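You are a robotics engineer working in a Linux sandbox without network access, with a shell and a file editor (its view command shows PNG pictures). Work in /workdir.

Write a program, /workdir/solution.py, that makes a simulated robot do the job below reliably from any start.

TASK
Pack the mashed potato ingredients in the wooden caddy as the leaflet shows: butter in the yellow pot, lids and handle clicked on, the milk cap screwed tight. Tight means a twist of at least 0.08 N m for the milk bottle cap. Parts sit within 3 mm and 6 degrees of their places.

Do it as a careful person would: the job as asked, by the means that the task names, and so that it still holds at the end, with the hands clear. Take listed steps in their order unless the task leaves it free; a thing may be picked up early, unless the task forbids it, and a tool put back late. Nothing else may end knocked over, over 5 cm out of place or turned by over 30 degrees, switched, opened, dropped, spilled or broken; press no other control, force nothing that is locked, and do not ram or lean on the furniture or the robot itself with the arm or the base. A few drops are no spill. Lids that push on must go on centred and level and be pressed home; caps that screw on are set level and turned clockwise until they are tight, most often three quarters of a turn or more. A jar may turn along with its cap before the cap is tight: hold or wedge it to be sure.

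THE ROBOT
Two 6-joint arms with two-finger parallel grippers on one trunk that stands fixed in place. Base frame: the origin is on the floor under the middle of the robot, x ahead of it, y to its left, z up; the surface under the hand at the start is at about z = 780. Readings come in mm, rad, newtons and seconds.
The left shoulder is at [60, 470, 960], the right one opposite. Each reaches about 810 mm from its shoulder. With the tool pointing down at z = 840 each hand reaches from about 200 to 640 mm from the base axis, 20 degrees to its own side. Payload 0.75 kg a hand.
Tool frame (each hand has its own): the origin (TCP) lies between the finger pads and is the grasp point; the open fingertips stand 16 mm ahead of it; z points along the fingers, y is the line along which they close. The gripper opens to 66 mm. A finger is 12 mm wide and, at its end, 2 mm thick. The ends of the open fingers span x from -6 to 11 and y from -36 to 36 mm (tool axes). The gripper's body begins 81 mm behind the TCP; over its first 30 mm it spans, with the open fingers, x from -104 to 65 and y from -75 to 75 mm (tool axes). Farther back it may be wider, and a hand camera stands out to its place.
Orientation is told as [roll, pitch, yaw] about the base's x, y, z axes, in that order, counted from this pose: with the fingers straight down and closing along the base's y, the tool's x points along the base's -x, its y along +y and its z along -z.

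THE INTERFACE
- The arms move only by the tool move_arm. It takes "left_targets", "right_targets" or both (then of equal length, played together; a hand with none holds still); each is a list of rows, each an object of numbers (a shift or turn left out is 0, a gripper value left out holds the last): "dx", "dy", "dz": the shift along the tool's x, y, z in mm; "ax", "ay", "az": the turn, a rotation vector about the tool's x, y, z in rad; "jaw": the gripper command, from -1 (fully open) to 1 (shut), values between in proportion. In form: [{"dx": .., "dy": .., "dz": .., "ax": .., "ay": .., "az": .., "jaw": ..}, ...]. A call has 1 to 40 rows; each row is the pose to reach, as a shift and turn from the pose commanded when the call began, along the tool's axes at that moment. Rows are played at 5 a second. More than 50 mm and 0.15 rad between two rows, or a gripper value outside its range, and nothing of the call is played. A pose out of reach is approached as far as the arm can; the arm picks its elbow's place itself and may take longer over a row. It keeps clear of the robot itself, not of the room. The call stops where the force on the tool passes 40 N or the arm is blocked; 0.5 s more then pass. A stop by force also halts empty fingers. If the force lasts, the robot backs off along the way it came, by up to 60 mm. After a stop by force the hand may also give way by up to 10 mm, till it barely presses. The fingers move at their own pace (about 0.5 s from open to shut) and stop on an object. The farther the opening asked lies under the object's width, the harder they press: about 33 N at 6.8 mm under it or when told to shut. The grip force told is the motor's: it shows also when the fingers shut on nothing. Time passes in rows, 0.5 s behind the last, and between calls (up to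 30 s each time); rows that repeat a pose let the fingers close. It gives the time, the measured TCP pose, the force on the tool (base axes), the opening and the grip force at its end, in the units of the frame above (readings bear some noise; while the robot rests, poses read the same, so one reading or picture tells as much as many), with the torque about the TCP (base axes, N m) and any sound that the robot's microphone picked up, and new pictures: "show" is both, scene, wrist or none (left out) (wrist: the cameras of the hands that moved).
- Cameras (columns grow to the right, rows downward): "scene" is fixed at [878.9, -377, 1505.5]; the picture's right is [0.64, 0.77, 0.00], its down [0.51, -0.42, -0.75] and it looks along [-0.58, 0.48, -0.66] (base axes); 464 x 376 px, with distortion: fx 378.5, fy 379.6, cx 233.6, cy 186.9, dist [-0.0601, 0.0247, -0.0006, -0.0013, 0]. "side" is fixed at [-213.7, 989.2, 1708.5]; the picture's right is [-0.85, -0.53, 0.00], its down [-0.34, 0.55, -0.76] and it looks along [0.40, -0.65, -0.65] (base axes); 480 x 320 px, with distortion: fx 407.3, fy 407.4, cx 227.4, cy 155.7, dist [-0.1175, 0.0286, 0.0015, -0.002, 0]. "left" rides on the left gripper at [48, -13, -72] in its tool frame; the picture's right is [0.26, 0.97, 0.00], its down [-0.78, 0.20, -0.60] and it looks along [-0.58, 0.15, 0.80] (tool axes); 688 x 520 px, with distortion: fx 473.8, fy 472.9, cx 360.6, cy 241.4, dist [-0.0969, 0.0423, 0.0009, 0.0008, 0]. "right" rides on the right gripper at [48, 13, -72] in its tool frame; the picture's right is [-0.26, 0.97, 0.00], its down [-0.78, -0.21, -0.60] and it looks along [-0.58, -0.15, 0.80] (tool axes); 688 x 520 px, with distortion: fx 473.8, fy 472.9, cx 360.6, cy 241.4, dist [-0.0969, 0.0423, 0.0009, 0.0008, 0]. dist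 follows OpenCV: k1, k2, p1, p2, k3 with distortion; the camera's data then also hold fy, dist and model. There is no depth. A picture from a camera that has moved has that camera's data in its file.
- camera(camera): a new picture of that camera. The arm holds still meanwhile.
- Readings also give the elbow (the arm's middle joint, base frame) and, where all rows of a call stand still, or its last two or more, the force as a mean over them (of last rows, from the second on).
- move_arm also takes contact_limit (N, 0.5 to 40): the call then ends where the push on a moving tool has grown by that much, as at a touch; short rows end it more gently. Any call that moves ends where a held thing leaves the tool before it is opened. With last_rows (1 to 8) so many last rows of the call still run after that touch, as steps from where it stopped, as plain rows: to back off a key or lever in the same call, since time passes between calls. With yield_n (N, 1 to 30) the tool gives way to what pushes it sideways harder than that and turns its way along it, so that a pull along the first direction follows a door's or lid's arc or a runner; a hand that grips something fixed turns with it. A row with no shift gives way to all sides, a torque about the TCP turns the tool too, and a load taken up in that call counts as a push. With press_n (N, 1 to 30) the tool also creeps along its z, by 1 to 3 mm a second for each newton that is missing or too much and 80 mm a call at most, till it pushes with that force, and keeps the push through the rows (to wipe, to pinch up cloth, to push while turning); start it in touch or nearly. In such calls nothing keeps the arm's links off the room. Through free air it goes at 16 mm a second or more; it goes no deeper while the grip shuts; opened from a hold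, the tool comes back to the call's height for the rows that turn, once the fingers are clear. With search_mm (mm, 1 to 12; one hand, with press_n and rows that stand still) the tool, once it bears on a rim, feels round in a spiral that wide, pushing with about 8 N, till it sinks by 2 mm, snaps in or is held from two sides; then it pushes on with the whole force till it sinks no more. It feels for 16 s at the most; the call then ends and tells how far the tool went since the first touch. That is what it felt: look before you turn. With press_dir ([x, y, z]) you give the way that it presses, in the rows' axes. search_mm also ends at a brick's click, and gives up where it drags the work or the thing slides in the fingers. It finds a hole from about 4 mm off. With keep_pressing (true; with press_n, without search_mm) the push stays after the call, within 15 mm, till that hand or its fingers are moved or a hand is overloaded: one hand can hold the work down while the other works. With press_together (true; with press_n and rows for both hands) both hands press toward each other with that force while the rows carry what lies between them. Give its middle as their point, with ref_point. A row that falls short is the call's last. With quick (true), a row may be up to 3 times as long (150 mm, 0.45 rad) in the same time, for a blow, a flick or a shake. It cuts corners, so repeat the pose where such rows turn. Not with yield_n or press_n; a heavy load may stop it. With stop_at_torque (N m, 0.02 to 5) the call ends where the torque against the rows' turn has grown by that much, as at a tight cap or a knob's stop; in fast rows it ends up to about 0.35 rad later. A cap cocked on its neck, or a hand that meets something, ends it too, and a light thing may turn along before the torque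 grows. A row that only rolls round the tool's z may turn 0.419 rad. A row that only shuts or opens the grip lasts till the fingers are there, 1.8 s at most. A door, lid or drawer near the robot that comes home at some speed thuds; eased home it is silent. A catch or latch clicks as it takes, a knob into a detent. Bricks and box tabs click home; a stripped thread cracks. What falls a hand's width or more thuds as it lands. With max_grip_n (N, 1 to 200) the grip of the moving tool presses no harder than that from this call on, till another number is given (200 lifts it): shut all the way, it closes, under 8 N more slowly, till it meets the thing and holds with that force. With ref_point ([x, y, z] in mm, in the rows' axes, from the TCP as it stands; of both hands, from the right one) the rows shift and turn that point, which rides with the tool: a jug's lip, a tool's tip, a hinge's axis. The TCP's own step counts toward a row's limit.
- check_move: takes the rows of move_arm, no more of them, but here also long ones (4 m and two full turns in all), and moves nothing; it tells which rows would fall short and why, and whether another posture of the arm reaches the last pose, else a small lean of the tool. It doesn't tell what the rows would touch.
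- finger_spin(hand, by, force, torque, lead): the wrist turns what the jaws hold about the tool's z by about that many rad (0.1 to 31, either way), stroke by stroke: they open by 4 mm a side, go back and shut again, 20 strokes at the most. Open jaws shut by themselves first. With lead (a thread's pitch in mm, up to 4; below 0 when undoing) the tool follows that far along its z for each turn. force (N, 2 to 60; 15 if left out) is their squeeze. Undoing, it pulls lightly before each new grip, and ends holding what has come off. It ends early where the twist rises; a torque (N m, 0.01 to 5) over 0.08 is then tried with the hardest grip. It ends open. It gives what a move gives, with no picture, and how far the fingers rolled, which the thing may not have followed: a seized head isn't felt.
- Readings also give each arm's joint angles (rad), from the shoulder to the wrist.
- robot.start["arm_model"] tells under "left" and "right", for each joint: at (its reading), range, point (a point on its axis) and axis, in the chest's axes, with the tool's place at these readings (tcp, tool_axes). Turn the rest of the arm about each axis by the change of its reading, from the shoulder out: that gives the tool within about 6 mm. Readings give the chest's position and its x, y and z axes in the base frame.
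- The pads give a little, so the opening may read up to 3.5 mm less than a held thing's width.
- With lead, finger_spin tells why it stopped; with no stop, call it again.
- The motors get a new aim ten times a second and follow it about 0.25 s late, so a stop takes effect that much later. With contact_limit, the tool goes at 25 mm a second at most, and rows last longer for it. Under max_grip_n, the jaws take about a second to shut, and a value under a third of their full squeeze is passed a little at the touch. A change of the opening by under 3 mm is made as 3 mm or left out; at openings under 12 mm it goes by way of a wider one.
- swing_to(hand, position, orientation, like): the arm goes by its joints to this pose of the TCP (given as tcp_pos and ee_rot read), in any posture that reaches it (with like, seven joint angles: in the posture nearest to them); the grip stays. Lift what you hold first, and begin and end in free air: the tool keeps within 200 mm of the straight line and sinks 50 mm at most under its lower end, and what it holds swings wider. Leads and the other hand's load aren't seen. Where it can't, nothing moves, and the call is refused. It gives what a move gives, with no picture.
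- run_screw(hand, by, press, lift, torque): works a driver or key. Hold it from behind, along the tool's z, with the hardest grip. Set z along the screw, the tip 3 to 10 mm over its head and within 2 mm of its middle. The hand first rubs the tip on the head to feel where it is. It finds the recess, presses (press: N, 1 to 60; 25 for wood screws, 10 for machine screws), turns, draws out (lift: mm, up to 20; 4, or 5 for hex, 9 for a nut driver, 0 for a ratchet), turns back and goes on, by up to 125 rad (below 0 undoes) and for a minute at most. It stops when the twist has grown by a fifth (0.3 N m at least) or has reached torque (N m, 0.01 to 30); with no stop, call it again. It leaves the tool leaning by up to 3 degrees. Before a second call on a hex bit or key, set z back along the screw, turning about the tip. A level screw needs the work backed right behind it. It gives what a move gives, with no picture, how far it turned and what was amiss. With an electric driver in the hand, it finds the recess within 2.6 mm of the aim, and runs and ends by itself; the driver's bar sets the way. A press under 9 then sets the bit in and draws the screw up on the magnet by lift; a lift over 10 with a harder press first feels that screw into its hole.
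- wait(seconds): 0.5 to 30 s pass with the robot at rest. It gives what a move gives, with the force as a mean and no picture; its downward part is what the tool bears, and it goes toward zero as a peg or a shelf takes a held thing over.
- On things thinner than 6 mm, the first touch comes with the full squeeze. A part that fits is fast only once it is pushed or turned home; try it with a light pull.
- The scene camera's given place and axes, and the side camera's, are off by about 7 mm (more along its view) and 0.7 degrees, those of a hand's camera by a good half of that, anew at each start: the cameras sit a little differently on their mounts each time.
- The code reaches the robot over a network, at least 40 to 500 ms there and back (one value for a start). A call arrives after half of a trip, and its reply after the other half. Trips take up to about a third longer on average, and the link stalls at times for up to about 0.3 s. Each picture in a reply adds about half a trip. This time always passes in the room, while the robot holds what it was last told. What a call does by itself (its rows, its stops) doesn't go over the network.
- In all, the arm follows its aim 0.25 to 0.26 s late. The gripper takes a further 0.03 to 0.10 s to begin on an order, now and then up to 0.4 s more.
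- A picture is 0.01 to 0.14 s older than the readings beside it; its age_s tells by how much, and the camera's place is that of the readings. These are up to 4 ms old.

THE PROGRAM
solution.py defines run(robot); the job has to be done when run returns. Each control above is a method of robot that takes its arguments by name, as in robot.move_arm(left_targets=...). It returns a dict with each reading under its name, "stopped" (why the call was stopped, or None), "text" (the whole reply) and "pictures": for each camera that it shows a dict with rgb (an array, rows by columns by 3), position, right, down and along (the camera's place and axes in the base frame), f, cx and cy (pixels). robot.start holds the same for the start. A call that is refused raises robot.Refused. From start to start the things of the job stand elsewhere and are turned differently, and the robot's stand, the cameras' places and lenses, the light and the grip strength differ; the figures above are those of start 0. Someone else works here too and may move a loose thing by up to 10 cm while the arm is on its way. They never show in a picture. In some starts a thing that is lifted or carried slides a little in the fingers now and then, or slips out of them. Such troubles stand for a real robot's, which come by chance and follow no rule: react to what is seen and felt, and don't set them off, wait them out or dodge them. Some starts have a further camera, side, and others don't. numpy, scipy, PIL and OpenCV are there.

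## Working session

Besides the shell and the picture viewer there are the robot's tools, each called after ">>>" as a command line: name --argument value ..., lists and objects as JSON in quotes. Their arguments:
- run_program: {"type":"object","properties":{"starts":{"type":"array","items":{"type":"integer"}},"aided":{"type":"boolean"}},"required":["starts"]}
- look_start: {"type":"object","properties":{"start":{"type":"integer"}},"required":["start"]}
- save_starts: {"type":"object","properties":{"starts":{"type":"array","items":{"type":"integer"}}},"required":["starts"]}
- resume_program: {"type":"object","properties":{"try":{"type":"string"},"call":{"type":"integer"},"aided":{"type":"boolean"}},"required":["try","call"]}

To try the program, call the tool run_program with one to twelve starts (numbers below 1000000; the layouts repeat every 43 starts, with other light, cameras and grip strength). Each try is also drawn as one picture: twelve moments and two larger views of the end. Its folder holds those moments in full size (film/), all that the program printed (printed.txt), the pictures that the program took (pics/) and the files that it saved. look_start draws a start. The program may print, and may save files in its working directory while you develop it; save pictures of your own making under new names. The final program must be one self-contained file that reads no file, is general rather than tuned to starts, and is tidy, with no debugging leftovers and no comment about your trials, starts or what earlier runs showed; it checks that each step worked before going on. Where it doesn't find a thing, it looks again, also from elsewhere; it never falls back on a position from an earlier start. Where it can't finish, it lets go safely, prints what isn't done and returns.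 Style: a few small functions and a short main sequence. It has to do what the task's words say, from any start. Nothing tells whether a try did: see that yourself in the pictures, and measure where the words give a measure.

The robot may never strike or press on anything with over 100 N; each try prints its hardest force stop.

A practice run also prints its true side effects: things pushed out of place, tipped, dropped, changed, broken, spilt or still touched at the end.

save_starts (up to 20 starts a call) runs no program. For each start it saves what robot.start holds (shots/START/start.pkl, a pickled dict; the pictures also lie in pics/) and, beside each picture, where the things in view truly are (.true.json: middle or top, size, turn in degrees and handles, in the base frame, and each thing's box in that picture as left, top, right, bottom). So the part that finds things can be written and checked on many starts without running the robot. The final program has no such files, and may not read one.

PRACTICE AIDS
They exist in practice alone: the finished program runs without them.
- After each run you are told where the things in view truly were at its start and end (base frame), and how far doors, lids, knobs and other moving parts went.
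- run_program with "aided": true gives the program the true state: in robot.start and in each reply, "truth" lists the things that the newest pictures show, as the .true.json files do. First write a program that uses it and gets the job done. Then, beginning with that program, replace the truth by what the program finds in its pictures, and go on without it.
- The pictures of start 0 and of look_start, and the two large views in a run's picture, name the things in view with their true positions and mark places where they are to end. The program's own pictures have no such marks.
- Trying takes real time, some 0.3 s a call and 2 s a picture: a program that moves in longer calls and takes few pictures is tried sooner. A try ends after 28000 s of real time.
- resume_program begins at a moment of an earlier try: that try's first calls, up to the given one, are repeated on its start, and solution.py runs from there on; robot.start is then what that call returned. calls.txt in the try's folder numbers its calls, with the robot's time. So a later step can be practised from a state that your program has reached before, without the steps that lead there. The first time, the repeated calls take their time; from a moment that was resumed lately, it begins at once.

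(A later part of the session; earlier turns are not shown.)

View /workdir/runs/057_start137/film.png

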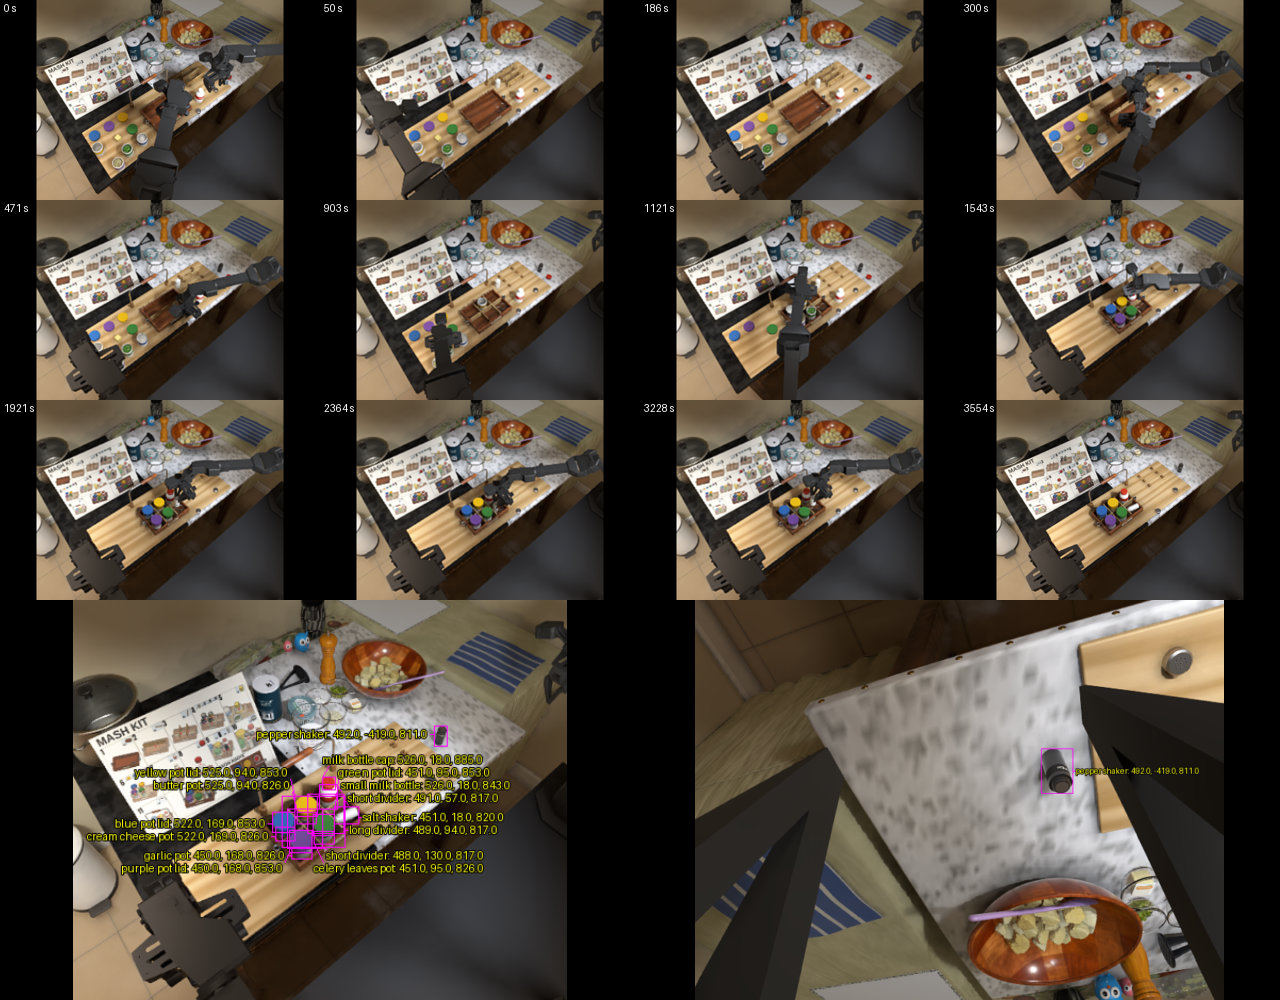

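```bash
cd /workdir && wc -l src/*.py && cat runs/057_start137/dev.txt | tail -120
```

```text
  239 src/a_geom.py
  258 src/b_model.py
  200 src/c_view.py
  222 src/d_arm.py
  204 src/e_find.py
  174 src/f_move.py
   60 src/g_survey.py
   95 src/h_grip.py
  229 src/i_carry.py
  204 src/j_fit.py
  161 src/k_pack.py
 2046 total
    held salt q0.45 n85 [8.7 31.3 11.4 56.8 -15.4 -0.9]
    at 14 [0.7 0.2 14.6 0.2 -0.1 -0.0] F [-0.7 -1.1 -0.1] gap 26.4 
    at -1 [1.8 3.5 7.4 0.6 -0.3 0.0] F [-0.5 -0.5 8.4] gap 26.4 
    at 22 [-1.4 -0.8 17.6 -0.2 0.0 0.0] F [-1.5 -1.3 -1.0] gap 26.4 
Trying again: the salt does not settle
    at 8 [0.5 -0.5 7.9 0.0 0.1 0.0] F [-1.0 -0.3 -0.7] gap 26.4 
    at 0 [3.1 1.3 7.8 0.4 -0.8 0.0] F [-0.2 1.6 9.1] gap 26.4 
    track caddy q0.71 n591 [2.2 2.0 -0.6 -0.0 0.2 -0.1]
    spot salt q0.50 n99 [1.8 1.2 2.4 -0.1 -0.0 -0.0]
    grip [-1.0 0.3 0.3 0.0 0.0 0.1] F [0.8 1.2 0.0] gap 42.0 
salt right True cost 0.43 tilt 25 t3211 call 1104
    track caddy q0.68 n179 [-0.5 -0.4 0.7 0.0 -0.5 -0.2]
    held salt q0.64 n84 [0.0 -0.1 3.6 -0.3 -0.2 -0.0]
    held salt q0.65 n81 [-0.1 -0.3 5.0 0.9 -1.1 -0.1]
    held salt q0.67 n79 [-0.1 -0.4 5.3 1.1 -1.3 -0.2]
    held salt q0.54 n78 [-2.1 -7.4 0.3 -10.4 2.9 -0.0]
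    held salt q0.50 n87 [0.4 1.2 2.4 9.2 -2.7 -0.2]
    held salt q0.63 n58 [-8.3 -28.8 16.2 -39.7 11.5 -0.5]
    held salt q0.34 n96 [5.1 19.5 -0.3 28.7 -7.4 -0.2]
    held salt q0.66 n57 [-8.9 -31.6 18.1 -42.7 11.9 -0.7]
    held salt q0.46 n72 [7.4 33.7 14.5 48.9 -12.1 -0.3]
    held salt q0.60 n41 [-11.4 -43.8 37.3 -73.7 17.8 -0.4]
    held salt q0.42 n77 [9.8 46.0 20.7 64.1 -14.4 0.9]
    at 66 [0.1 -0.1 67.6 0.1 0.1 0.0] F [-3.3 -3.4 -2.1] gap 26.7 
    at 17 [0.5 -0.1 15.4 0.0 -0.2 0.0] F [-0.7 -1.7 -1.3] gap 26.7 
    track caddy q0.66 n189 [-0.1 -0.1 -0.0 0.0 0.3 0.4]
    held salt q0.64 n83 [-0.0 -0.0 0.1 0.1 -0.1 -0.0]
    held salt q0.63 n79 [-0.1 -0.3 1.3 0.9 -0.9 -0.1]
    held salt q0.64 n79 [-0.1 -0.3 1.4 1.0 -0.9 -0.1]
    held salt q0.57 n73 [-4.5 -15.8 0.8 -21.5 6.2 0.1]
    held salt q0.49 n91 [2.3 9.5 0.1 15.6 -4.0 -0.2]
    held salt q0.54 n59 [-6.0 -21.9 9.8 -30.6 8.3 -0.0]
    held salt q0.36 n87 [5.7 21.3 7.6 32.4 -8.6 -0.6]
    held salt q0.59 n49 [-9.2 -34.7 17.5 -50.9 13.3 -0.2]
    held salt q0.43 n74 [6.9 33.7 11.7 48.6 -11.4 -0.1]
    held salt q0.62 n47 [-9.5 -36.9 25.1 -66.5 16.4 -0.1]
    held salt q0.35 n76 [11.2 47.6 32.4 69.4 -17.4 -1.2]
    at 14 [-0.1 0.5 12.1 0.0 -0.1 0.0] F [-0.5 -0.5 -3.0] gap 26.7 
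    at -1 [0.7 2.5 5.7 0.6 -0.1 -0.0] F [-3.5 -2.7 4.9] gap 26.7 
    at 22 [-0.1 -0.5 17.0 -0.1 0.1 -0.0] F [3.0 3.5 -0.9] gap 26.7 
    track caddy q0.67 n189 [-0.2 0.3 0.0 -0.0 0.0 0.0]
    held salt q0.69 n83 [-0.5 -1.7 0.3 -2.1 0.6 0.0]
    held salt q0.69 n83 [-0.5 -1.8 0.2 -2.2 0.7 0.0]
    held salt q0.70 n83 [-0.5 -1.8 0.3 -2.2 0.7 0.0]
    held salt q0.68 n81 [-0.6 -2.0 0.1 -2.5 0.9 0.0]
    held salt q0.46 n93 [1.9 8.1 0.7 17.2 -4.1 -0.1]
    held salt q0.57 n58 [-6.9 -24.5 10.5 -33.5 9.8 -0.2]
    held salt q0.38 n94 [1.0 4.9 6.7 17.5 -4.0 -0.1]
    held salt q0.62 n49 [-9.1 -34.5 17.3 -49.3 12.9 -0.3]
    held salt q0.43 n76 [5.5 25.5 19.3 49.5 -11.7 -0.3]
    held salt q0.63 n46 [-9.9 -39.2 29.8 -71.0 17.3 -0.1]
    held salt q0.41 n83 [11.1 41.3 32.2 67.4 -16.8 -1.3]
    at 14 [0.0 -0.5 14.2 -0.0 -0.0 0.0] F [-2.6 -2.3 -1.8] gap 26.7 
    at -1 [1.6 1.9 5.9 0.5 -0.2 0.0] F [-3.8 -3.7 3.8] gap 26.7 
    at 22 [-0.5 -0.5 16.6 -0.3 -0.1 -0.0] F [-0.1 -0.3 -1.7] gap 26.7 
    track caddy q0.65 n188 [0.8 0.6 -0.0 -0.1 0.0 0.2]
    held salt q0.66 n81 [-0.2 -0.8 -0.1 -1.2 0.3 0.0]
    held salt q0.66 n82 [-0.2 -0.8 -0.2 -1.3 0.4 0.0]
    held salt q0.66 n82 [-0.2 -0.8 -0.3 -1.3 0.5 0.0]
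    held salt q0.53 n85 [-2.4 -8.7 10.6 -16.2 4.6 0.0]
    held salt q0.47 n92 [0.2 2.0 8.5 7.8 -1.2 0.2]
    held salt q0.56 n57 [-7.2 -26.4 10.3 -35.3 9.8 -0.2]
    held salt q0.46 n93 [1.3 6.0 6.1 19.0 -4.4 -0.1]
    held salt q0.56 n46 [-8.6 -34.4 16.7 -51.3 12.4 -0.1]
    held salt q0.47 n76 [7.3 34.3 12.1 50.7 -12.1 -0.5]
    held salt q0.64 n51 [-8.5 -34.7 26.5 -69.8 16.3 -0.1]
    held salt q0.46 n78 [9.9 37.2 32.3 67.1 -17.1 -1.8]
    at 14 [0.8 0.7 13.7 0.0 -0.2 -0.0] F [3.7 3.7 -1.6] gap 26.7 
    at -1 [0.9 2.2 5.5 0.5 -0.1 -0.0] F [-0.6 -1.9 6.9] gap 26.4 
    at 22 [-1.6 -0.3 17.2 -0.2 -0.1 0.0] F [0.0 -0.1 -0.7] gap 26.4 
    track caddy q0.64 n189 [0.8 0.6 0.1 0.1 0.0 -0.1]
    held salt q0.67 n82 [-0.2 -0.7 0.0 -1.0 0.4 0.0]
    held salt q0.67 n82 [-0.2 -0.7 0.0 -1.0 0.4 0.0]
    held salt q0.67 n82 [-0.2 -0.7 -0.0 -1.0 0.4 0.0]
    held salt q0.60 n74 [-2.4 -8.7 -2.9 -12.1 3.4 -0.0]
    held salt q0.49 n87 [1.8 6.7 9.1 13.7 -4.3 -0.4]
    held salt q0.60 n55 [-6.5 -24.1 9.2 -33.7 9.4 -0.3]
    held salt q0.38 n93 [0.8 4.2 8.4 18.5 -4.1 0.0]
    held salt q0.58 n47 [-8.7 -34.9 17.1 -51.8 12.4 -0.4]
    held salt q0.54 n75 [9.0 36.6 9.1 51.6 -12.3 -0.5]
    held salt q0.60 n45 [-8.9 -37.5 27.4 -69.1 15.1 -0.0]
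    held salt q0.43 n83 [8.7 39.4 13.5 62.0 -13.9 -0.0]
    at 14 [-0.8 0.3 14.4 -0.0 0.0 -0.0] F [1.2 1.5 -1.2] gap 26.4 
    at -1 [2.5 2.0 5.5 0.7 -0.6 -0.0] F [0.5 0.9 8.2] gap 26.4 
    at 22 [-1.8 -2.0 16.7 -0.5 0.2 0.0] F [-2.2 -2.3 -1.6] gap 26.4 
    track caddy q0.64 n192 [1.6 0.9 -0.2 -0.1 -0.0 0.4]
    held salt q0.70 n82 [-0.1 -0.2 0.2 -0.2 0.0 -0.0]
    at 14 [-0.1 0.7 14.1 0.1 -0.1 -0.0] F [0.6 0.5 -0.5] gap 26.4 
    at -1 [1.9 2.6 5.6 0.8 -0.1 -0.0] F [0.3 -0.4 6.0] gap 26.4 
    at 22 [0.2 -1.6 15.0 -0.5 -0.2 -0.0] F [-0.3 0.4 -1.6] gap 26.4 
Trying again: the salt does not settle
    at 8 [0.5 0.2 9.8 0.1 -0.0 0.0] F [1.3 2.3 -0.5] gap 26.4 
    at 0 [1.2 0.8 6.6 0.1 -0.5 0.0] F [-1.7 -0.9 3.2] gap 26.4 
    track caddy q0.74 n570 [1.2 1.2 -1.0 0.0 0.1 0.1]
    spot salt q0.50 n99 [3.4 3.1 0.2 -0.1 -0.1 -0.0]
    grip [0.2 -0.6 1.0 0.1 0.1 0.1] F [1.5 0.5 -1.0] gap 41.4 
salt right True cost 0.46 tilt 25 t3423 call 1175
    track caddy q0.64 n181 [0.2 0.1 0.8 0.1 -0.6 -0.3]
    held salt q0.47 n83 [-0.9 -2.8 1.1 -0.1 0.6 0.1]
    held salt q0.70 n84 [-1.8 -4.1 6.0 -0.2 1.4 0.2]
    at 66 [-1.1 0.5 66.3 0.1 0.3 0.0] F [-3.1 -4.1 -1.3] gap 26.4 
    at 17 [-0.4 0.5 17.7 0.0 0.1 -0.0] F [-2.0 -2.7 -2.4] gap 26.4 
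    track caddy q0.67 n173 [-0.4 -0.4 0.2 -0.1 0.4 0.3]
    held salt q0.73 n85 [0.0 -0.5 0.1 -0.2 -0.2 -0.1]
    at 14 [0.8 -3.5 6.6 -0.5 0.3 -0.0] F [-1.6 -3.1 1.4] gap 26.7 
    at -1 [-0.1 1.4 3.2 0.4 -0.0 0.0] F [1.9 -1.7 9.9] gap 26.7 
    track caddy q0.76 n250 [2.8 9.7 -0.2 -0.1 -0.1 -1.1]
    spot salt q0.27 n99 [0.8 -3.5 0.0 0.1 -0.0 0.0]
    track caddy q0.74 n429 [0.2 0.4 0.3 0.1 0.1 0.3]
    spot salt q0.26 n102 [-3.0 -4.2 -0.0 0.1 0.0 -0.0]
    track caddy q0.76 n464 [0.2 0.1 -0.8 -0.2 0.1 -0.2]
    spot salt q0.26 n101 [2.8 -0.4 0.0 -0.1 -0.0 0.0]
    track caddy q0.74 n501 [0.2 -0.6 -0.9 -0.1 -0.0 0.0]
    spot salt q0.24 n100 [-0.0 -2.7 0.0 0.1 -0.0 0.0]
    track caddy q0.78 n505 [0.4 -0.2 0.9 0.2 -0.0 0.0]
    spot salt q0.25 n103 [1.6 -0.0 0.0 -0.2 -0.1 0.0]
Trying again: the salt is not seen in its place
    track caddy q0.74 n519 [-0.7 0.8 1.2 0.1 0.0 0.0]
Given up: the salt does not come to sit in its place. Still to pack: ['salt', 'pepper', 'salt top', 'pepper top', 'handle']
wall 6076 waited 5487 cpu 279 MB 308 calls 1220
```

```bash
cd /workdir && cat src/j_fit.py src/k_pack.py
```

```text
# ---------------------------------------------------------------- fitting parts

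SHARES = np.linspace(0, 1, 36)[1:, None]
SWAY = (0.4 + 0.6 * SHARES) * np.sin(7 * np.pi * SHARES)
SPIRAL = SHARES * np.c_[np.cos(8 * np.pi * SHARES), np.sin(8 * np.pi * SHARES)]


def askew(part, along, first_across, first_height, second_across, second_height):
    """A long part's pose in its goal's frame, from a shift along it and the places of its two ends."""
    ends = np.array([[along, first_across, first_height], [along, second_across, second_height]])
    _, yaw, pitch = (ends[0] - ends[1]) / (2 * part.half)
    return pose(ends.mean(0), turn([0, -pitch, yaw]))


def divider_move(part, first_end, second_end):
    """Start, end and wander of a divider's next rub, by its ends' heights: the crossing, each end in turn, then down."""
    now = (0, 0, first_end, 0, second_end)
    if not part.slots[0] and first_end + second_end > 68:
        return (0, 0, 41, 0, 41), (0, 0, 29, 0, 29), SWAY * (2, 5, 0, 5, 0)
    if first_end > 21:
        return np.minimum(now, (-2.5, 0, 27, 0, 32)), (2.5, 0, 17, 0, 28), SWAY * (0, 7, 0, 0, 0)
    if second_end > 21:
        return (2.5, 0, 18, 0, min(second_end + 2, 29)), (4, 0, 16, 0, 13), SWAY * (0, 2, 0, 8, 0)
    return now, (0, 0, -5, 0, -5), SWAY * (0, 2, 0, 2, 0)


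def handle_move(part, first_end, second_end):
    """The same for the handle: one leg after the other, then down."""
    now = (0, 0, first_end, 0, second_end)
    if first_end > 19:
        return (-1, 0, 26, 0, 34), (-1, 0, 14, 0, 27), 4 * SPIRAL @ np.eye(2, 5)
    if second_end > 19:
        return now, (0, 0, 12, 0, 11), SWAY * (0, 0, 0, 8, 0)
    return now, (0, 0, 0, 0, 0), SWAY * (0, 1, 0, 1, 0)


def observe(bench, eye, part, headings):
    """Views of a long part above its place, taken by the free hand's camera along these headings."""
    sights = apply(part.goal, corners(np.linspace(-part.half, part.half, 6), [0], np.linspace(28, part.height + 25, 4)))
    for heading in headings:
        aim(bench, eye, sights.mean(0) - 25 * Z, 230 + part.height, heading, 0.8, sights)
        yield look(eye)


def ends_of(arm, part):
    """The goal of a held long part and its ends' misses; the first end is the lower one, or the one nearer the arm."""
    tip = lambda T: apply(T, part.half * X)
    held = min(spins(arm.tool @ arm.grasp, np.pi), key=lambda T: 30 * tip(T)[2] + np.linalg.norm(tip(T) - arm.base[:3, 3]))
    arm.grasp = inverse(arm.tool) @ held
    goal = max(spins(part.goal, np.pi), key=lambda T: T[:3, 0] @ held[:3, 0])
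    ends = corners((part.half, -part.half), [0], [16])
    return goal, apply(inverse(goal) @ held, ends) - ends


def put_back(bench, arm):
    """Draws the caddy back, by the part that sits in it, to where it stood at first."""
    drift = levelled(bench.caddy.pose, 0)
    if strides(np.eye(4), drift, 7, 0.05) > 1:
        arm.reach(inverse(drift) @ arm.tool, 2)
        move_caddy(bench, np.eye(4))
        watch(bench, arm, [look(arm.other)])


def slot_in(bench, arm, part, move, slack):
    """Works a long part into its place, while the other hand watches its ends; lifts it where it sticks."""
    upward, lowest, stuck, headings = arm.grasp[:3, 2], np.inf, 0, np.array([0.3, 1.3])
    for attempt in range(24):
        headings = headings[::-1]
        if not watch(bench, arm, list(observe(bench, arm.other, part, headings))):
            headings = np.array([0.3, 1.3]) + 0.5 * np.cos(2 * attempt)
            continue
        goal, ends = ends_of(arm, part)
        heights, astray = ends[:, 2], ((np.abs(ends[:, :2]).max(1) > 6) & (ends[:, 2] < 18)).any()
        stuck, lowest = (stuck + 1) * (heights.sum() > lowest - 3), min(lowest, heights.sum())
        print('   ends', np.round(ends[0], 1), np.round(ends[1], 1))  # dev
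        if heights.max() < slack + 1.5 * stuck and not astray:
            return
        if angle_between(upward, arm.grasp[:3, 2]) > 0.3:
            break
        if stuck > 2 or astray:
            arm.reach(shifted(arm.tool, (part.depth + 6 - heights.min()) * Z), 3)
            lowest = np.inf
        else:
            rub(arm, lambda *numbers: goal @ askew(part, *numbers), *move(part, *heights))
    raise Trouble(f"the {part.name} does not go in")


def fit_divider(bench, arm, part):
    slot_in(bench, arm, part, divider_move, 3)
    put_back(bench, arm)


def fingertip_pose(arm, point):
    """A pose near the tool's with both fingertips on a point at one height; the flank of a finger would get caught."""
    def cost(T):
        return 10 * max(abs(T[2, 1]), 0.1) + strides(arm.tool, T, np.inf, 1) - 50 * min(arm.room(arm.angles(T)), 0)

    return min((pose(point, T[:3, :3]) @ pose(-TIP) for T in spins(arm.tool, np.pi / 24)), key=cost)


def push_home(bench, arm, part):
    """Presses the held part till it snaps: in the grip, then, harder than the grip can hold, with the fingertips."""
    with suppress(Trouble):
        arm.press([force for force in (8, 14, 19, 23, 27, 31) if force * np.sqrt(1 - arm.tool[2, 1] ** 2) < 20])
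    if "snap" in arm.heard:
        return
    release(arm)
    if isinstance(part, Round) and track(bench, view := look(arm)):
        spot(bench, part, view)
    tips = fingertip_pose(arm, [*apply(part.pose, part.height * Z)[:2], part.goal[2, 3] + part.height + 2])
    above = shifted(tips, 18 * Z)
    travel(bench, arm, arm.angles(above))
    arm.trim(above, 1.5)
    arm.set_jaws(5)
    with suppress(Trouble):
        arm.reach(tips, 2)
        arm.press((20, 26, 31, 36, 42))
    arm.reach(shifted(tips, 25 * Z))
    arm.set_jaws(OPEN)
    if "snap" not in arm.heard:
        raise Trouble(f"the {part.name} does not snap home")


def fit_handle(bench, arm, part):
    slot_in(bench, arm, part, handle_move, 7)
    park(bench, arm.other)
    push_home(bench, arm, part)


def fit_lid(bench, arm, part):
    goal = sight(bench, arm)
    bring(arm, goal, 11, 0.8)
    bring(arm, goal, 0, step=2.5)
    push_home(bench, arm, part)


def fit_pot(bench, arm, part):
    bring(arm, sight(bench, arm), part.depth + 8, 2.5)


def fit_butter(bench, arm, part):
    goal = sight(bench, arm)
    fingers = apply(inverse(arm.grasp), finger_shape(part.width + part.opening).dots(2))
    lowest = part.seat.height - part.place[2, 3] - fingers[np.hypot(*fingers[:, :2].T) > 18.5, 2].min()
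    bring(arm, goal, part.depth + 8, 1)
    bring(arm, goal, min(lowest, 25), 1.5, 2.5)


def settle(bench, arm, rest):
    """Rubs the held part into its ring or over its neck, till it rests at that height above its goal."""
    for radius in (1.5, 3, 2, 4, 3):
        goal = shifted(sight(bench, arm), rest * Z)
        bring(arm, goal, 14, 1)
        rub(arm, lambda *by: shifted(goal, by), (0, 0, 11), (0, 0, 3), radius * SPIRAL @ np.eye(2, 3))
        bring(arm, goal, -1)
        if (arm.tool @ arm.grasp - goal)[2, 3] < 5:
            return goal
        bring(arm, goal, 22)
    raise Trouble(f"the {arm.held.name} does not settle")


def fit_shaker(bench, arm, part):
    fit_pot(bench, arm, part)
    bring(arm, facing(arm, part.goal), 17)
    settle(bench, arm, 0)


def sweep(bench, arm, place):
    """The postures before and after a place, clockwise, through which the hand can turn what it holds there."""
    bodies = bench.obstacles(arm.held.seat) + arm.other.bodies
    free = lambda q: arm.room(q) > -0.03 and clearance(arm.dots(q), bodies) > 5
    posture = lambda spin: arm.angles(place @ pose(axes=turn(spin * Z)) @ inverse(arm.grasp))
    back, on = (list(takewhile(free, map(posture, side * np.arange(0.05, 1.3, 0.1)))) for side in (1, -1))
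    return back[::-1], on


def fit_cap(bench, arm, part):
    """Turns the cap on in strokes, with the bottle pressed down and wedged in a corner, till the twist stays high."""
    if not part.seated(arm.tool @ arm.grasp):
        goal = settle(bench, arm, 3)
        arm.bear([arm.joints] + sweep(bench, arm, goal)[1], -6 * Z)
    corner = facing(arm, part.seat.goal @ shifted(part.place, (-10, 10, 1)))
    bring(arm, corner, 1)
    stroke, turns, twists, push = sum(sweep(bench, arm, corner), []), 0, [], 13
    while turns < 2.2 or np.mean(twists[-3:]) < 0.135:
        if turns > 4.5 or len(stroke) < 5:
            raise Trouble("the cap does not get tight")
        arm.set_jaws(part.width + 10)
        arm.play([q for q in stroke[::-1] if q[5] < arm.joints[5]] + stroke[:1])
        arm.trim(arm.true(stroke[0]), 1.5)
        arm.set_jaws(0)
        if not fills(arm, part):
            raise Trouble("the cap has come off")
        wedge = np.clip(3 * turns - 2, 2.5, 7)
        load, twist = arm.bear(stroke, (-wedge, wedge, -push))
        push = np.clip(push + (16 - load) / 2, 13, 25)
        turns, twists = turns + 0.1 * len(stroke) / (2 * np.pi), twists + [twist]
        print('    stroke', len(stroke), 'turns %.2f twist %.2f load %.0f next %.0f' % (turns, twist, load, push), arm.gap, arm.heard)  # dev


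FITS = {"divider": fit_divider, "pot": fit_pot, "cube": fit_butter, "lid": fit_lid, "bottle": fit_pot, "cap": fit_cap,
        "shaker": fit_shaker, "top": fit_lid, "handle": fit_handle}


# ---------------------------------------------------------------- packing

TOLERANCES = {"pot": 4, "lid": 2, "bottle": 4, "cap": 2}


def leave(arm, part):
    """Lets go of a part; a loose one is first stood, with what it is fastened to, in the middle of its cell."""
    if part.kind in TOLERANCES:
        bring(arm, facing(arm, part.home), 1.5, 0.8)
    release(arm)


def deliver(bench, part):
    """Carries a part to its place, or to a station on the way."""
    if part.pose is None:
        find_again(bench, part)
    if part.closes and part.pose[2, 3] < 3 and best_stance(bench, part, part.pose, part.pose).cost == np.inf:
        drag(bench, part)
    if part.kind == "divider" and part.pose[2, 2] < 0.75:
        carry, direct = hand_over(bench, part)
    else:
        carry, direct = plan(bench, part)
        take(bench, part, carry)
    arm = carry.arm
    print(part.name, carry.arm.hand, direct, 'cost %.2f' % carry.cost, carry.grip is not None and 'tilt %.0f' % np.degrees(np.arccos(-carry.grip[2, 2])), 't%.0f' % carry.arm.reply['time'], 'call', bench.robot.n + bench.robot.n0)  # dev
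    if not (direct and part.kind == "cap" and part.seated(part.pose)):
        lift_to(bench, arm, carry.end)
    if not direct:
        return set_down(arm, carry.end)
    FITS[part.kind](bench, arm, part)
    part.packed = True
    if arm.held:
        leave(arm, part)
    part.pose = levelled(part.pose, part.goal[2, 3]) if isinstance(part, Round) else part.goal


def close_views(bench, part):
    """Views of a packed part: from a hand that is near it already, then from several sides."""
    top = apply(part.pose, circle(part.width / 2, part.height, 8)[:, :3])
    for arm in bench.arms:
        if np.linalg.norm((arm.tool - part.pose)[:3, 3]) < 100:
            yield look(arm)
    for side, heading in product((part.side, -part.side), (0.8, 0)):
        arm = bench.arms[side < 0]
        with suppress(Trouble):
            park(bench, arm.other)
            aim(bench, arm, top.mean(0), 210, heading, 1.2, top, bench.things(part, part.seat))
        yield look(arm)


def buttered(view, pot):
    """Whether butter shows in the pot's mouth."""
    points = apply(pot.pose, corners(range(-10, 11, 4), range(-10, 11, 4), [41]))
    points = points[view.sees(points, [(POT_WALL, pot.pose)])]
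    return view.sample(view.likeness("shaded butter"), apply(inverse(view.pose), points)).sum() > 2 + 0.2 * len(points)


def offset(bench, part):
    """How far a packed part is seen to stand from its place; the butter only has to be in its pot."""
    for view in filter(partial(track, bench), close_views(bench, part)):
        if part.kind == "cube":
            print('    buttered', buttered(view, part.seat)); truth(bench, part); truth(bench, part.seat)  # dev
            if spot(bench, part.seat, view) and buttered(view, part.seat):
                return 0
        elif spot(bench, part, view):
            if part.seat is not bench.caddy:
                part.seat.pose = part.pose @ inverse(part.place)
            print('    off', part.name, fmt((part.pose - part.home)[:3, 3])); truth(bench, part)  # dev
            return np.linalg.norm((part.pose - part.home)[:2, 3])
    part.lose(part.pose)
    raise Trouble(f"the {part.name} is not seen in its place")


def let_go(bench, arm):
    """Frees a hand after a mishap: what it still holds is left at its place, or else stood on the board."""
    part, grip, here = arm.held, inverse(arm.grasp), arm.tool @ arm.grasp
    if not fills(arm, part):
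        arm.held = None
        if part.kind == "cube" and np.linalg.norm((here - part.goal)[:2, 3]) < 30:
            part.pose, part.packed = part.goal, True
        else:
            part.lose(here)
        return
    if part.seated(here):
        return release(arm)
    ends = [part.pose] if part.kind in ("handle", "plank") else stations(bench, part, here, here)
    bodies = bench.obstacles()
    for end in (T for station in ends for T in spins(station, part.spin_steps[1])):
        if reaches(arm, [end], grip, part.depth + 15) and crowding(arm, part, end, grip, part.width + 14, bodies) < 1:
            lift_to(bench, arm, end)
            return set_down(arm, end)
    raise Trouble(f"there is no place to put the {part.name} down")


def free_hands(bench):
    for arm in bench.arms:
        if arm.held:
            let_go(bench, arm)


def recover(bench, arm):
    """Frees the hands after a mishap and sees where the caddy stands."""
    with suppress(Trouble):
        free_hands(bench)
        track(bench, *survey(bench, arm, [(bench.caddy.pose[:2, 3] * [1, arm.side], 340, 0.7)]))


def pack(bench, part, allowance=0.0):
    """Works on a part till it is seen to sit in its place, and clears up after each mishap."""
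    for attempt in range(12):
        tolerance = TOLERANCES.get(part.kind, 8) + allowance + 0.1 * attempt
        try:
            free_hands(bench)
            if not part.packed:
                deliver(bench, part)
            elif not isinstance(part, Round) or offset(bench, part) < tolerance:
                return
            else:
                leave(take(bench, part, best_stance(bench, part, part.pose, part.pose)), part)
        except Trouble as trouble:
            print("Trying again:", trouble)
            part.leniency = min(part.leniency + 0.025 * (part.pose is None), 0.1)
            recover(bench, bench.arms[part.side < 0])
    raise Trouble(f"the {part.name} does not come to sit in its place")


def get_ready(bench):
    for arm in bench.arms:
        arm.follow(arm.arc(arm.joints, arm.home))
    for arm in bench.arms:
        find_caddy(bench, arm)
        find_parts(bench, arm)
        park(bench, arm)
    for arm in bench.arms[::-1]:
        survey(bench, arm, CLOSE_UPS)


def finish(bench):
    with suppress(Trouble):
        free_hands(bench)
    for arm in bench.arms:
        with suppress(Trouble):
            park(bench, arm)


def run(robot):
    bench = Bench(robot)
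    *contents, handle = bench.parts
    closures = [part for part in contents if part.closes]
    try:
        get_ready(bench)
        for part in contents + closures + [handle]:
            pack(bench, part)
        for part in closures:
            pack(bench, part, 0.5)
        print("The caddy is packed.")
    except Trouble as trouble:
        print(f"Given up: {trouble}. Still to pack: {[part.name for part in bench.parts if not part.packed]}")
    finish(bench)
```

```bash
cd /workdir && grep -n "salt" runs/057_start137/dev.txt | head -20; grep -n -A25 "^salt right\|^salt left" runs/057_start137/dev.txt | head -90 | cut -c1-150
```

```text
15:    seek salt 0.70 [90.9 -165.1 0.2 0.2]
17:    seek salt top 0.69 [-72.5 -320.2 0.1 0.1]
272:    spot salt q0.83 n101 [-0.3 0.5 0.0 -0.0 -0.0 -0.0]
274:salt right True cost 0.17 tilt 15 t1649 call 568
276:    held salt q0.85 n91 [-0.1 0.2 -0.6 -0.3 0.3 0.0]
280:    held salt q0.90 n91 [-0.0 0.0 0.0 0.0 -0.0 -0.0]
285:    spot salt q0.30 n99 [1.9 3.5 0.0 -0.0 0.1 0.0]
287:    spot salt q0.30 n106 [-0.3 0.3 -0.0 -0.1 -0.1 0.0]
289:    spot salt q0.20 n101 [3.8 4.1 0.0 0.1 0.1 -0.0]
291:    spot salt q0.26 n92 [-3.7 2.0 0.0 -0.0 0.1 0.0]
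293:    spot salt q0.25 n102 [3.0 3.6 0.1 0.1 0.1 -0.0]
294:Trying again: the salt is not seen in its place
296:    seek salt 0.51 [-49.0 -86.4 22.0 79.7]
297:    spot salt q0.65 n67 [-0.5 0.4 1.6 -2.2 1.2 -3.3]
299:salt left False cost 4.17 tilt 70 t1844 call 626
302:    spot salt q0.53 n99 [-3.8 2.7 3.4 -0.1 -0.0 -0.0]
304:salt right True cost 0.26 tilt 20 t1904 call 645
306:    held salt q0.68 n90 [-0.1 0.5 -0.1 -0.1 0.2 0.0]
307:    held salt q0.68 n90 [-0.1 0.6 -0.2 -0.1 0.2 0.0]
308:    held salt q0.68 n90 [-0.1 0.6 -0.2 -0.1 0.3 0.0]
274:salt right True cost 0.17 tilt 15 t1649 call 568
275-    track caddy q0.75 n187 [0.0 0.8 -0.2 0.2 -0.1 0.1]
276-    held salt q0.85 n91 [-0.1 0.2 -0.6 -0.3 0.3 0.0]
277-    at 66 [-0.4 0.9 66.4 0.1 0.1 0.0] F [-3.1 -3.3 -2.4] gap 26.4 
278-    at 17 [0.9 1.4 19.6 0.2 -0.3 0.0] F [1.7 2.4 0.6] gap 26.4 
279-    track caddy q0.73 n234 [-0.2 -0.5 0.5 -0.1 0.3 0.2]
280-    held salt q0.90 n91 [-0.0 0.0 0.0 0.0 -0.0 -0.0]
281-    at 14 [-2.5 -3.7 -0.0 -1.2 0.9 0.0] F [0.7 -0.5 1.9] gap 26.4 
282-    at -1 [-1.7 -0.5 -5.7 -0.3 0.4 -0.0] F [-3.0 -4.2 1.2] gap 26.4 
283-    track caddy q0.50 n314 [3.8 2.9 -0.3 -0.2 -0.2 -1.4]
284-    track caddy q0.73 n330 [3.9 16.6 -0.2 -0.0 -0.1 -1.4]
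285-    spot salt q0.30 n99 [1.9 3.5 0.0 -0.0 0.1 0.0]
286-    track caddy q0.71 n538 [-0.4 -0.4 0.0 -0.2 0.1 0.1]
287-    spot salt q0.30 n106 [-0.3 0.3 -0.0 -0.1 -0.1 0.0]
288-    track caddy q0.78 n472 [0.2 0.5 -0.6 0.1 0.2 -0.1]
289-    spot salt q0.20 n101 [3.8 4.1 0.0 0.1 0.1 -0.0]
290-    track caddy q0.75 n466 [0.2 -0.2 -0.8 -0.2 -0.2 -0.1]
291-    spot salt q0.26 n92 [-3.7 2.0 0.0 -0.0 0.1 0.0]
292-    track caddy q0.76 n466 [0.6 -0.0 0.6 0.3 -0.1 0.1]
293-    spot salt q0.25 n102 [3.0 3.6 0.1 0.1 0.1 -0.0]
294-Trying again: the salt is not seen in its place
295-    track caddy q0.68 n568 [-0.4 -0.0 0.6 -0.2 0.1 -0.1]
296-    seek salt 0.51 [-49.0 -86.4 22.0 79.7]
297-    spot salt q0.65 n67 [-0.5 0.4 1.6 -2.2 1.2 -3.3]
298-    grip [0.7 -0.6 -1.5 0.1 -0.1 -0.2] F [5.3 -4.4 1.7] gap 42.0 
299:salt left False cost 4.17 tilt 70 t1844 call 626
300-    at 8 [0.2 0.9 6.5 0.2 0.1 -0.0] F [1.4 -0.9 -0.6] gap 26.4 
301-    at 0 [0.8 0.3 1.6 -0.1 -0.1 -0.0] F [-0.5 0.0 -0.7] gap 26.4 
302-    spot salt q0.53 n99 [-3.8 2.7 3.4 -0.1 -0.0 -0.0]
303-    grip [1.1 0.4 1.4 -0.1 0.2 0.2] F [1.3 1.4 -1.2] gap 42.0 
304:salt right True cost 0.26 tilt 20 t1904 call 645
305-    track caddy q0.78 n196 [-0.2 -0.5 0.1 0.2 0.1 0.1]
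306-    held salt q0.68 n90 [-0.1 0.5 -0.1 -0.1 0.2 0.0]
307-    held salt q0.68 n90 [-0.1 0.6 -0.2 -0.1 0.2 0.0]
308-    held salt q0.68 n90 [-0.1 0.6 -0.2 -0.1 0.3 0.0]
309-    held salt q0.60 n77 [-2.1 -3.8 -4.3 -7.6 3.8 -0.0]
310-    held salt q0.54 n86 [0.6 1.8 -1.8 3.7 -2.2 -0.3]
311-    held salt q0.51 n64 [-6.5 -19.9 12.0 -29.5 9.1 -0.2]
312-    held salt q0.33 n85 [5.8 19.2 6.5 28.7 -8.9 -0.3]
313-    held salt q0.61 n50 [-11.0 -32.4 19.3 -54.3 17.9 -1.0]
314-    held salt q0.23 n61 [9.0 35.9 19.1 47.8 -14.1 -0.4]
315-    held salt q0.65 n47 [-11.5 -36.2 23.8 -60.4 18.2 -0.7]
316-    held salt q0.39 n75 [8.6 39.2 14.7 57.1 -15.2 0.6]
317-    at 66 [-0.7 0.7 65.6 0.1 -0.0 0.0] F [-2.7 -2.9 -1.8] gap 26.4 
318-    at 17 [0.9 0.3 17.8 -0.1 -0.1 0.0] F [-1.5 -1.7 -1.1] gap 26.4 
319-    track caddy q0.74 n205 [-0.5 0.4 0.4 0.1 -0.1 0.1]
320-    held salt q0.72 n90 [0.0 -0.1 0.1 -0.0 -0.1 -0.0]
321-    at 14 [0.5 -0.5 12.9 -0.2 -0.1 -0.0] F [-0.9 -1.8 -2.2] gap 26.4 
322-    at -1 [1.7 2.9 5.8 0.8 -0.5 0.0] F [-3.3 -2.6 5.7] gap 26.4 
323-    at 22 [-0.6 -2.1 17.5 -0.6 0.1 -0.0] F [-3.5 -1.7 -2.0] gap 26.4 
324-    track caddy q0.71 n217 [0.1 0.1 -0.4 -0.1 0.0 -0.0]
325-    held salt q0.70 n83 [-1.0 -2.5 0.8 -2.6 0.8 0.0]
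326-    at 14 [-0.5 -0.3 12.4 -0.0 0.1 0.0] F [2.0 0.9 -0.6] gap 26.4 
327-    at -1 [2.4 2.7 6.2 0.7 -0.6 -0.0] F [-3.1 -1.6 3.1] gap 26.4 
328-    at 22 [-1.6 -2.8 14.0 -0.8 0.3 0.0] F [-0.7 -0.8 -0.2] gap 26.4 
329-    track caddy q0.71 n212 [1.3 0.9 0.0 0.0 -0.2 0.2]
--
379:salt right True cost 0.26 tilt 20 t2122 call 722
380-    track caddy q0.77 n198 [-0.2 -0.9 0.3 0.1 0.1 0.0]
381-    held salt q0.65 n89 [-0.0 0.2 -0.1 -0.0 0.0 0.0]
382-    held salt q0.65 n89 [-0.0 0.2 -0.1 -0.0 0.0 0.0]
383-    held salt q0.66 n89 [-0.0 0.2 -0.1 -0.0 0.0 0.0]
384-    held salt q0.57 n80 [-2.3 -6.6 -3.3 -8.9 3.0 -0.1]
385-    held salt q0.64 n88 [-0.1 0.0 0.6 0.3 -0.3 -0.0]
386-    held salt q0.57 n68 [-6.5 -21.4 7.0 -28.9 8.2 -0.2]
387-    held salt q0.25 n83 [8.0 27.7 10.3 33.4 -9.5 -0.1]
388-    held salt q0.62 n48 [-10.5 -32.6 19.0 -53.7 16.8 -1.1]
389-    held salt q0.25 n80 [8.7 35.4 19.6 46.5 -11.9 0.5]
390-    held salt q0.61 n45 [-12.9 -42.5 29.0 -64.4 18.3 -1.0]
391-    held salt q0.43 n77 [7.5 39.0 14.4 57.4 -13.9 1.4]
392-    at 66 [1.2 1.0 67.6 0.1 -0.5 -0.0] F [4.4 4.5 0.0] gap 26.4 
393-    at 17 [-0.6 -0.6 16.4 0.0 0.4 -0.0] F [-1.8 -2.8 -1.3] gap 26.4 
394-    track caddy q0.73 n221 [0.2 0.3 -0.1 0.1 -0.2 0.1]
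395-    held salt q0.67 n89 [-0.0 -0.1 0.2 0.0 -0.1 -0.0]
396-    held salt q0.66 n88 [-0.0 -0.1 0.2 0.0 -0.1 -0.0]
397-    held salt q0.66 n88 [-0.0 -0.2 0.3 0.1 -0.2 -0.0]
398-    held salt q0.61 n77 [-1.9 -3.9 -4.5 -7.3 3.7 -0.1]
399-    held salt q0.66 n88 [-0.2 -0.4 1.2 0.6 -0.6 -0.1]
400-    held salt q0.54 n54 [-8.5 -28.3 13.9 -39.1 11.5 -0.3]
401-    held salt q0.31 n85 [5.5 18.8 7.0 29.0 -8.9 -0.5]
402-    held salt q0.65 n51 [-11.1 -35.8 20.2 -51.1 15.7 -0.9]
403-    held salt q0.22 n69 [8.7 37.1 19.5 46.0 -13.6 -0.8]
404-    held salt q0.60 n46 [-11.4 -38.0 26.1 -64.1 18.3 -0.9]
--
474:salt right True cost 0.26 tilt 20 t2332 call 795
475-    track caddy q0.77 n201 [-0.6 -0.1 0.5 0.2 0.1 0.2]
476-    held salt q0.68 n91 [0.2 -0.0 3.1 -0.4 -0.3 -0.0]
477-    held salt q0.67 n91 [0.2 -0.1 3.2 -0.3 -0.3 -0.0]
478-    held salt q0.68 n89 [0.3 -0.1 3.2 -0.3 -0.4 -0.1]
479-    held salt q0.55 n80 [-2.6 -9.6 1.0 -10.9 2.7 0.1]
```

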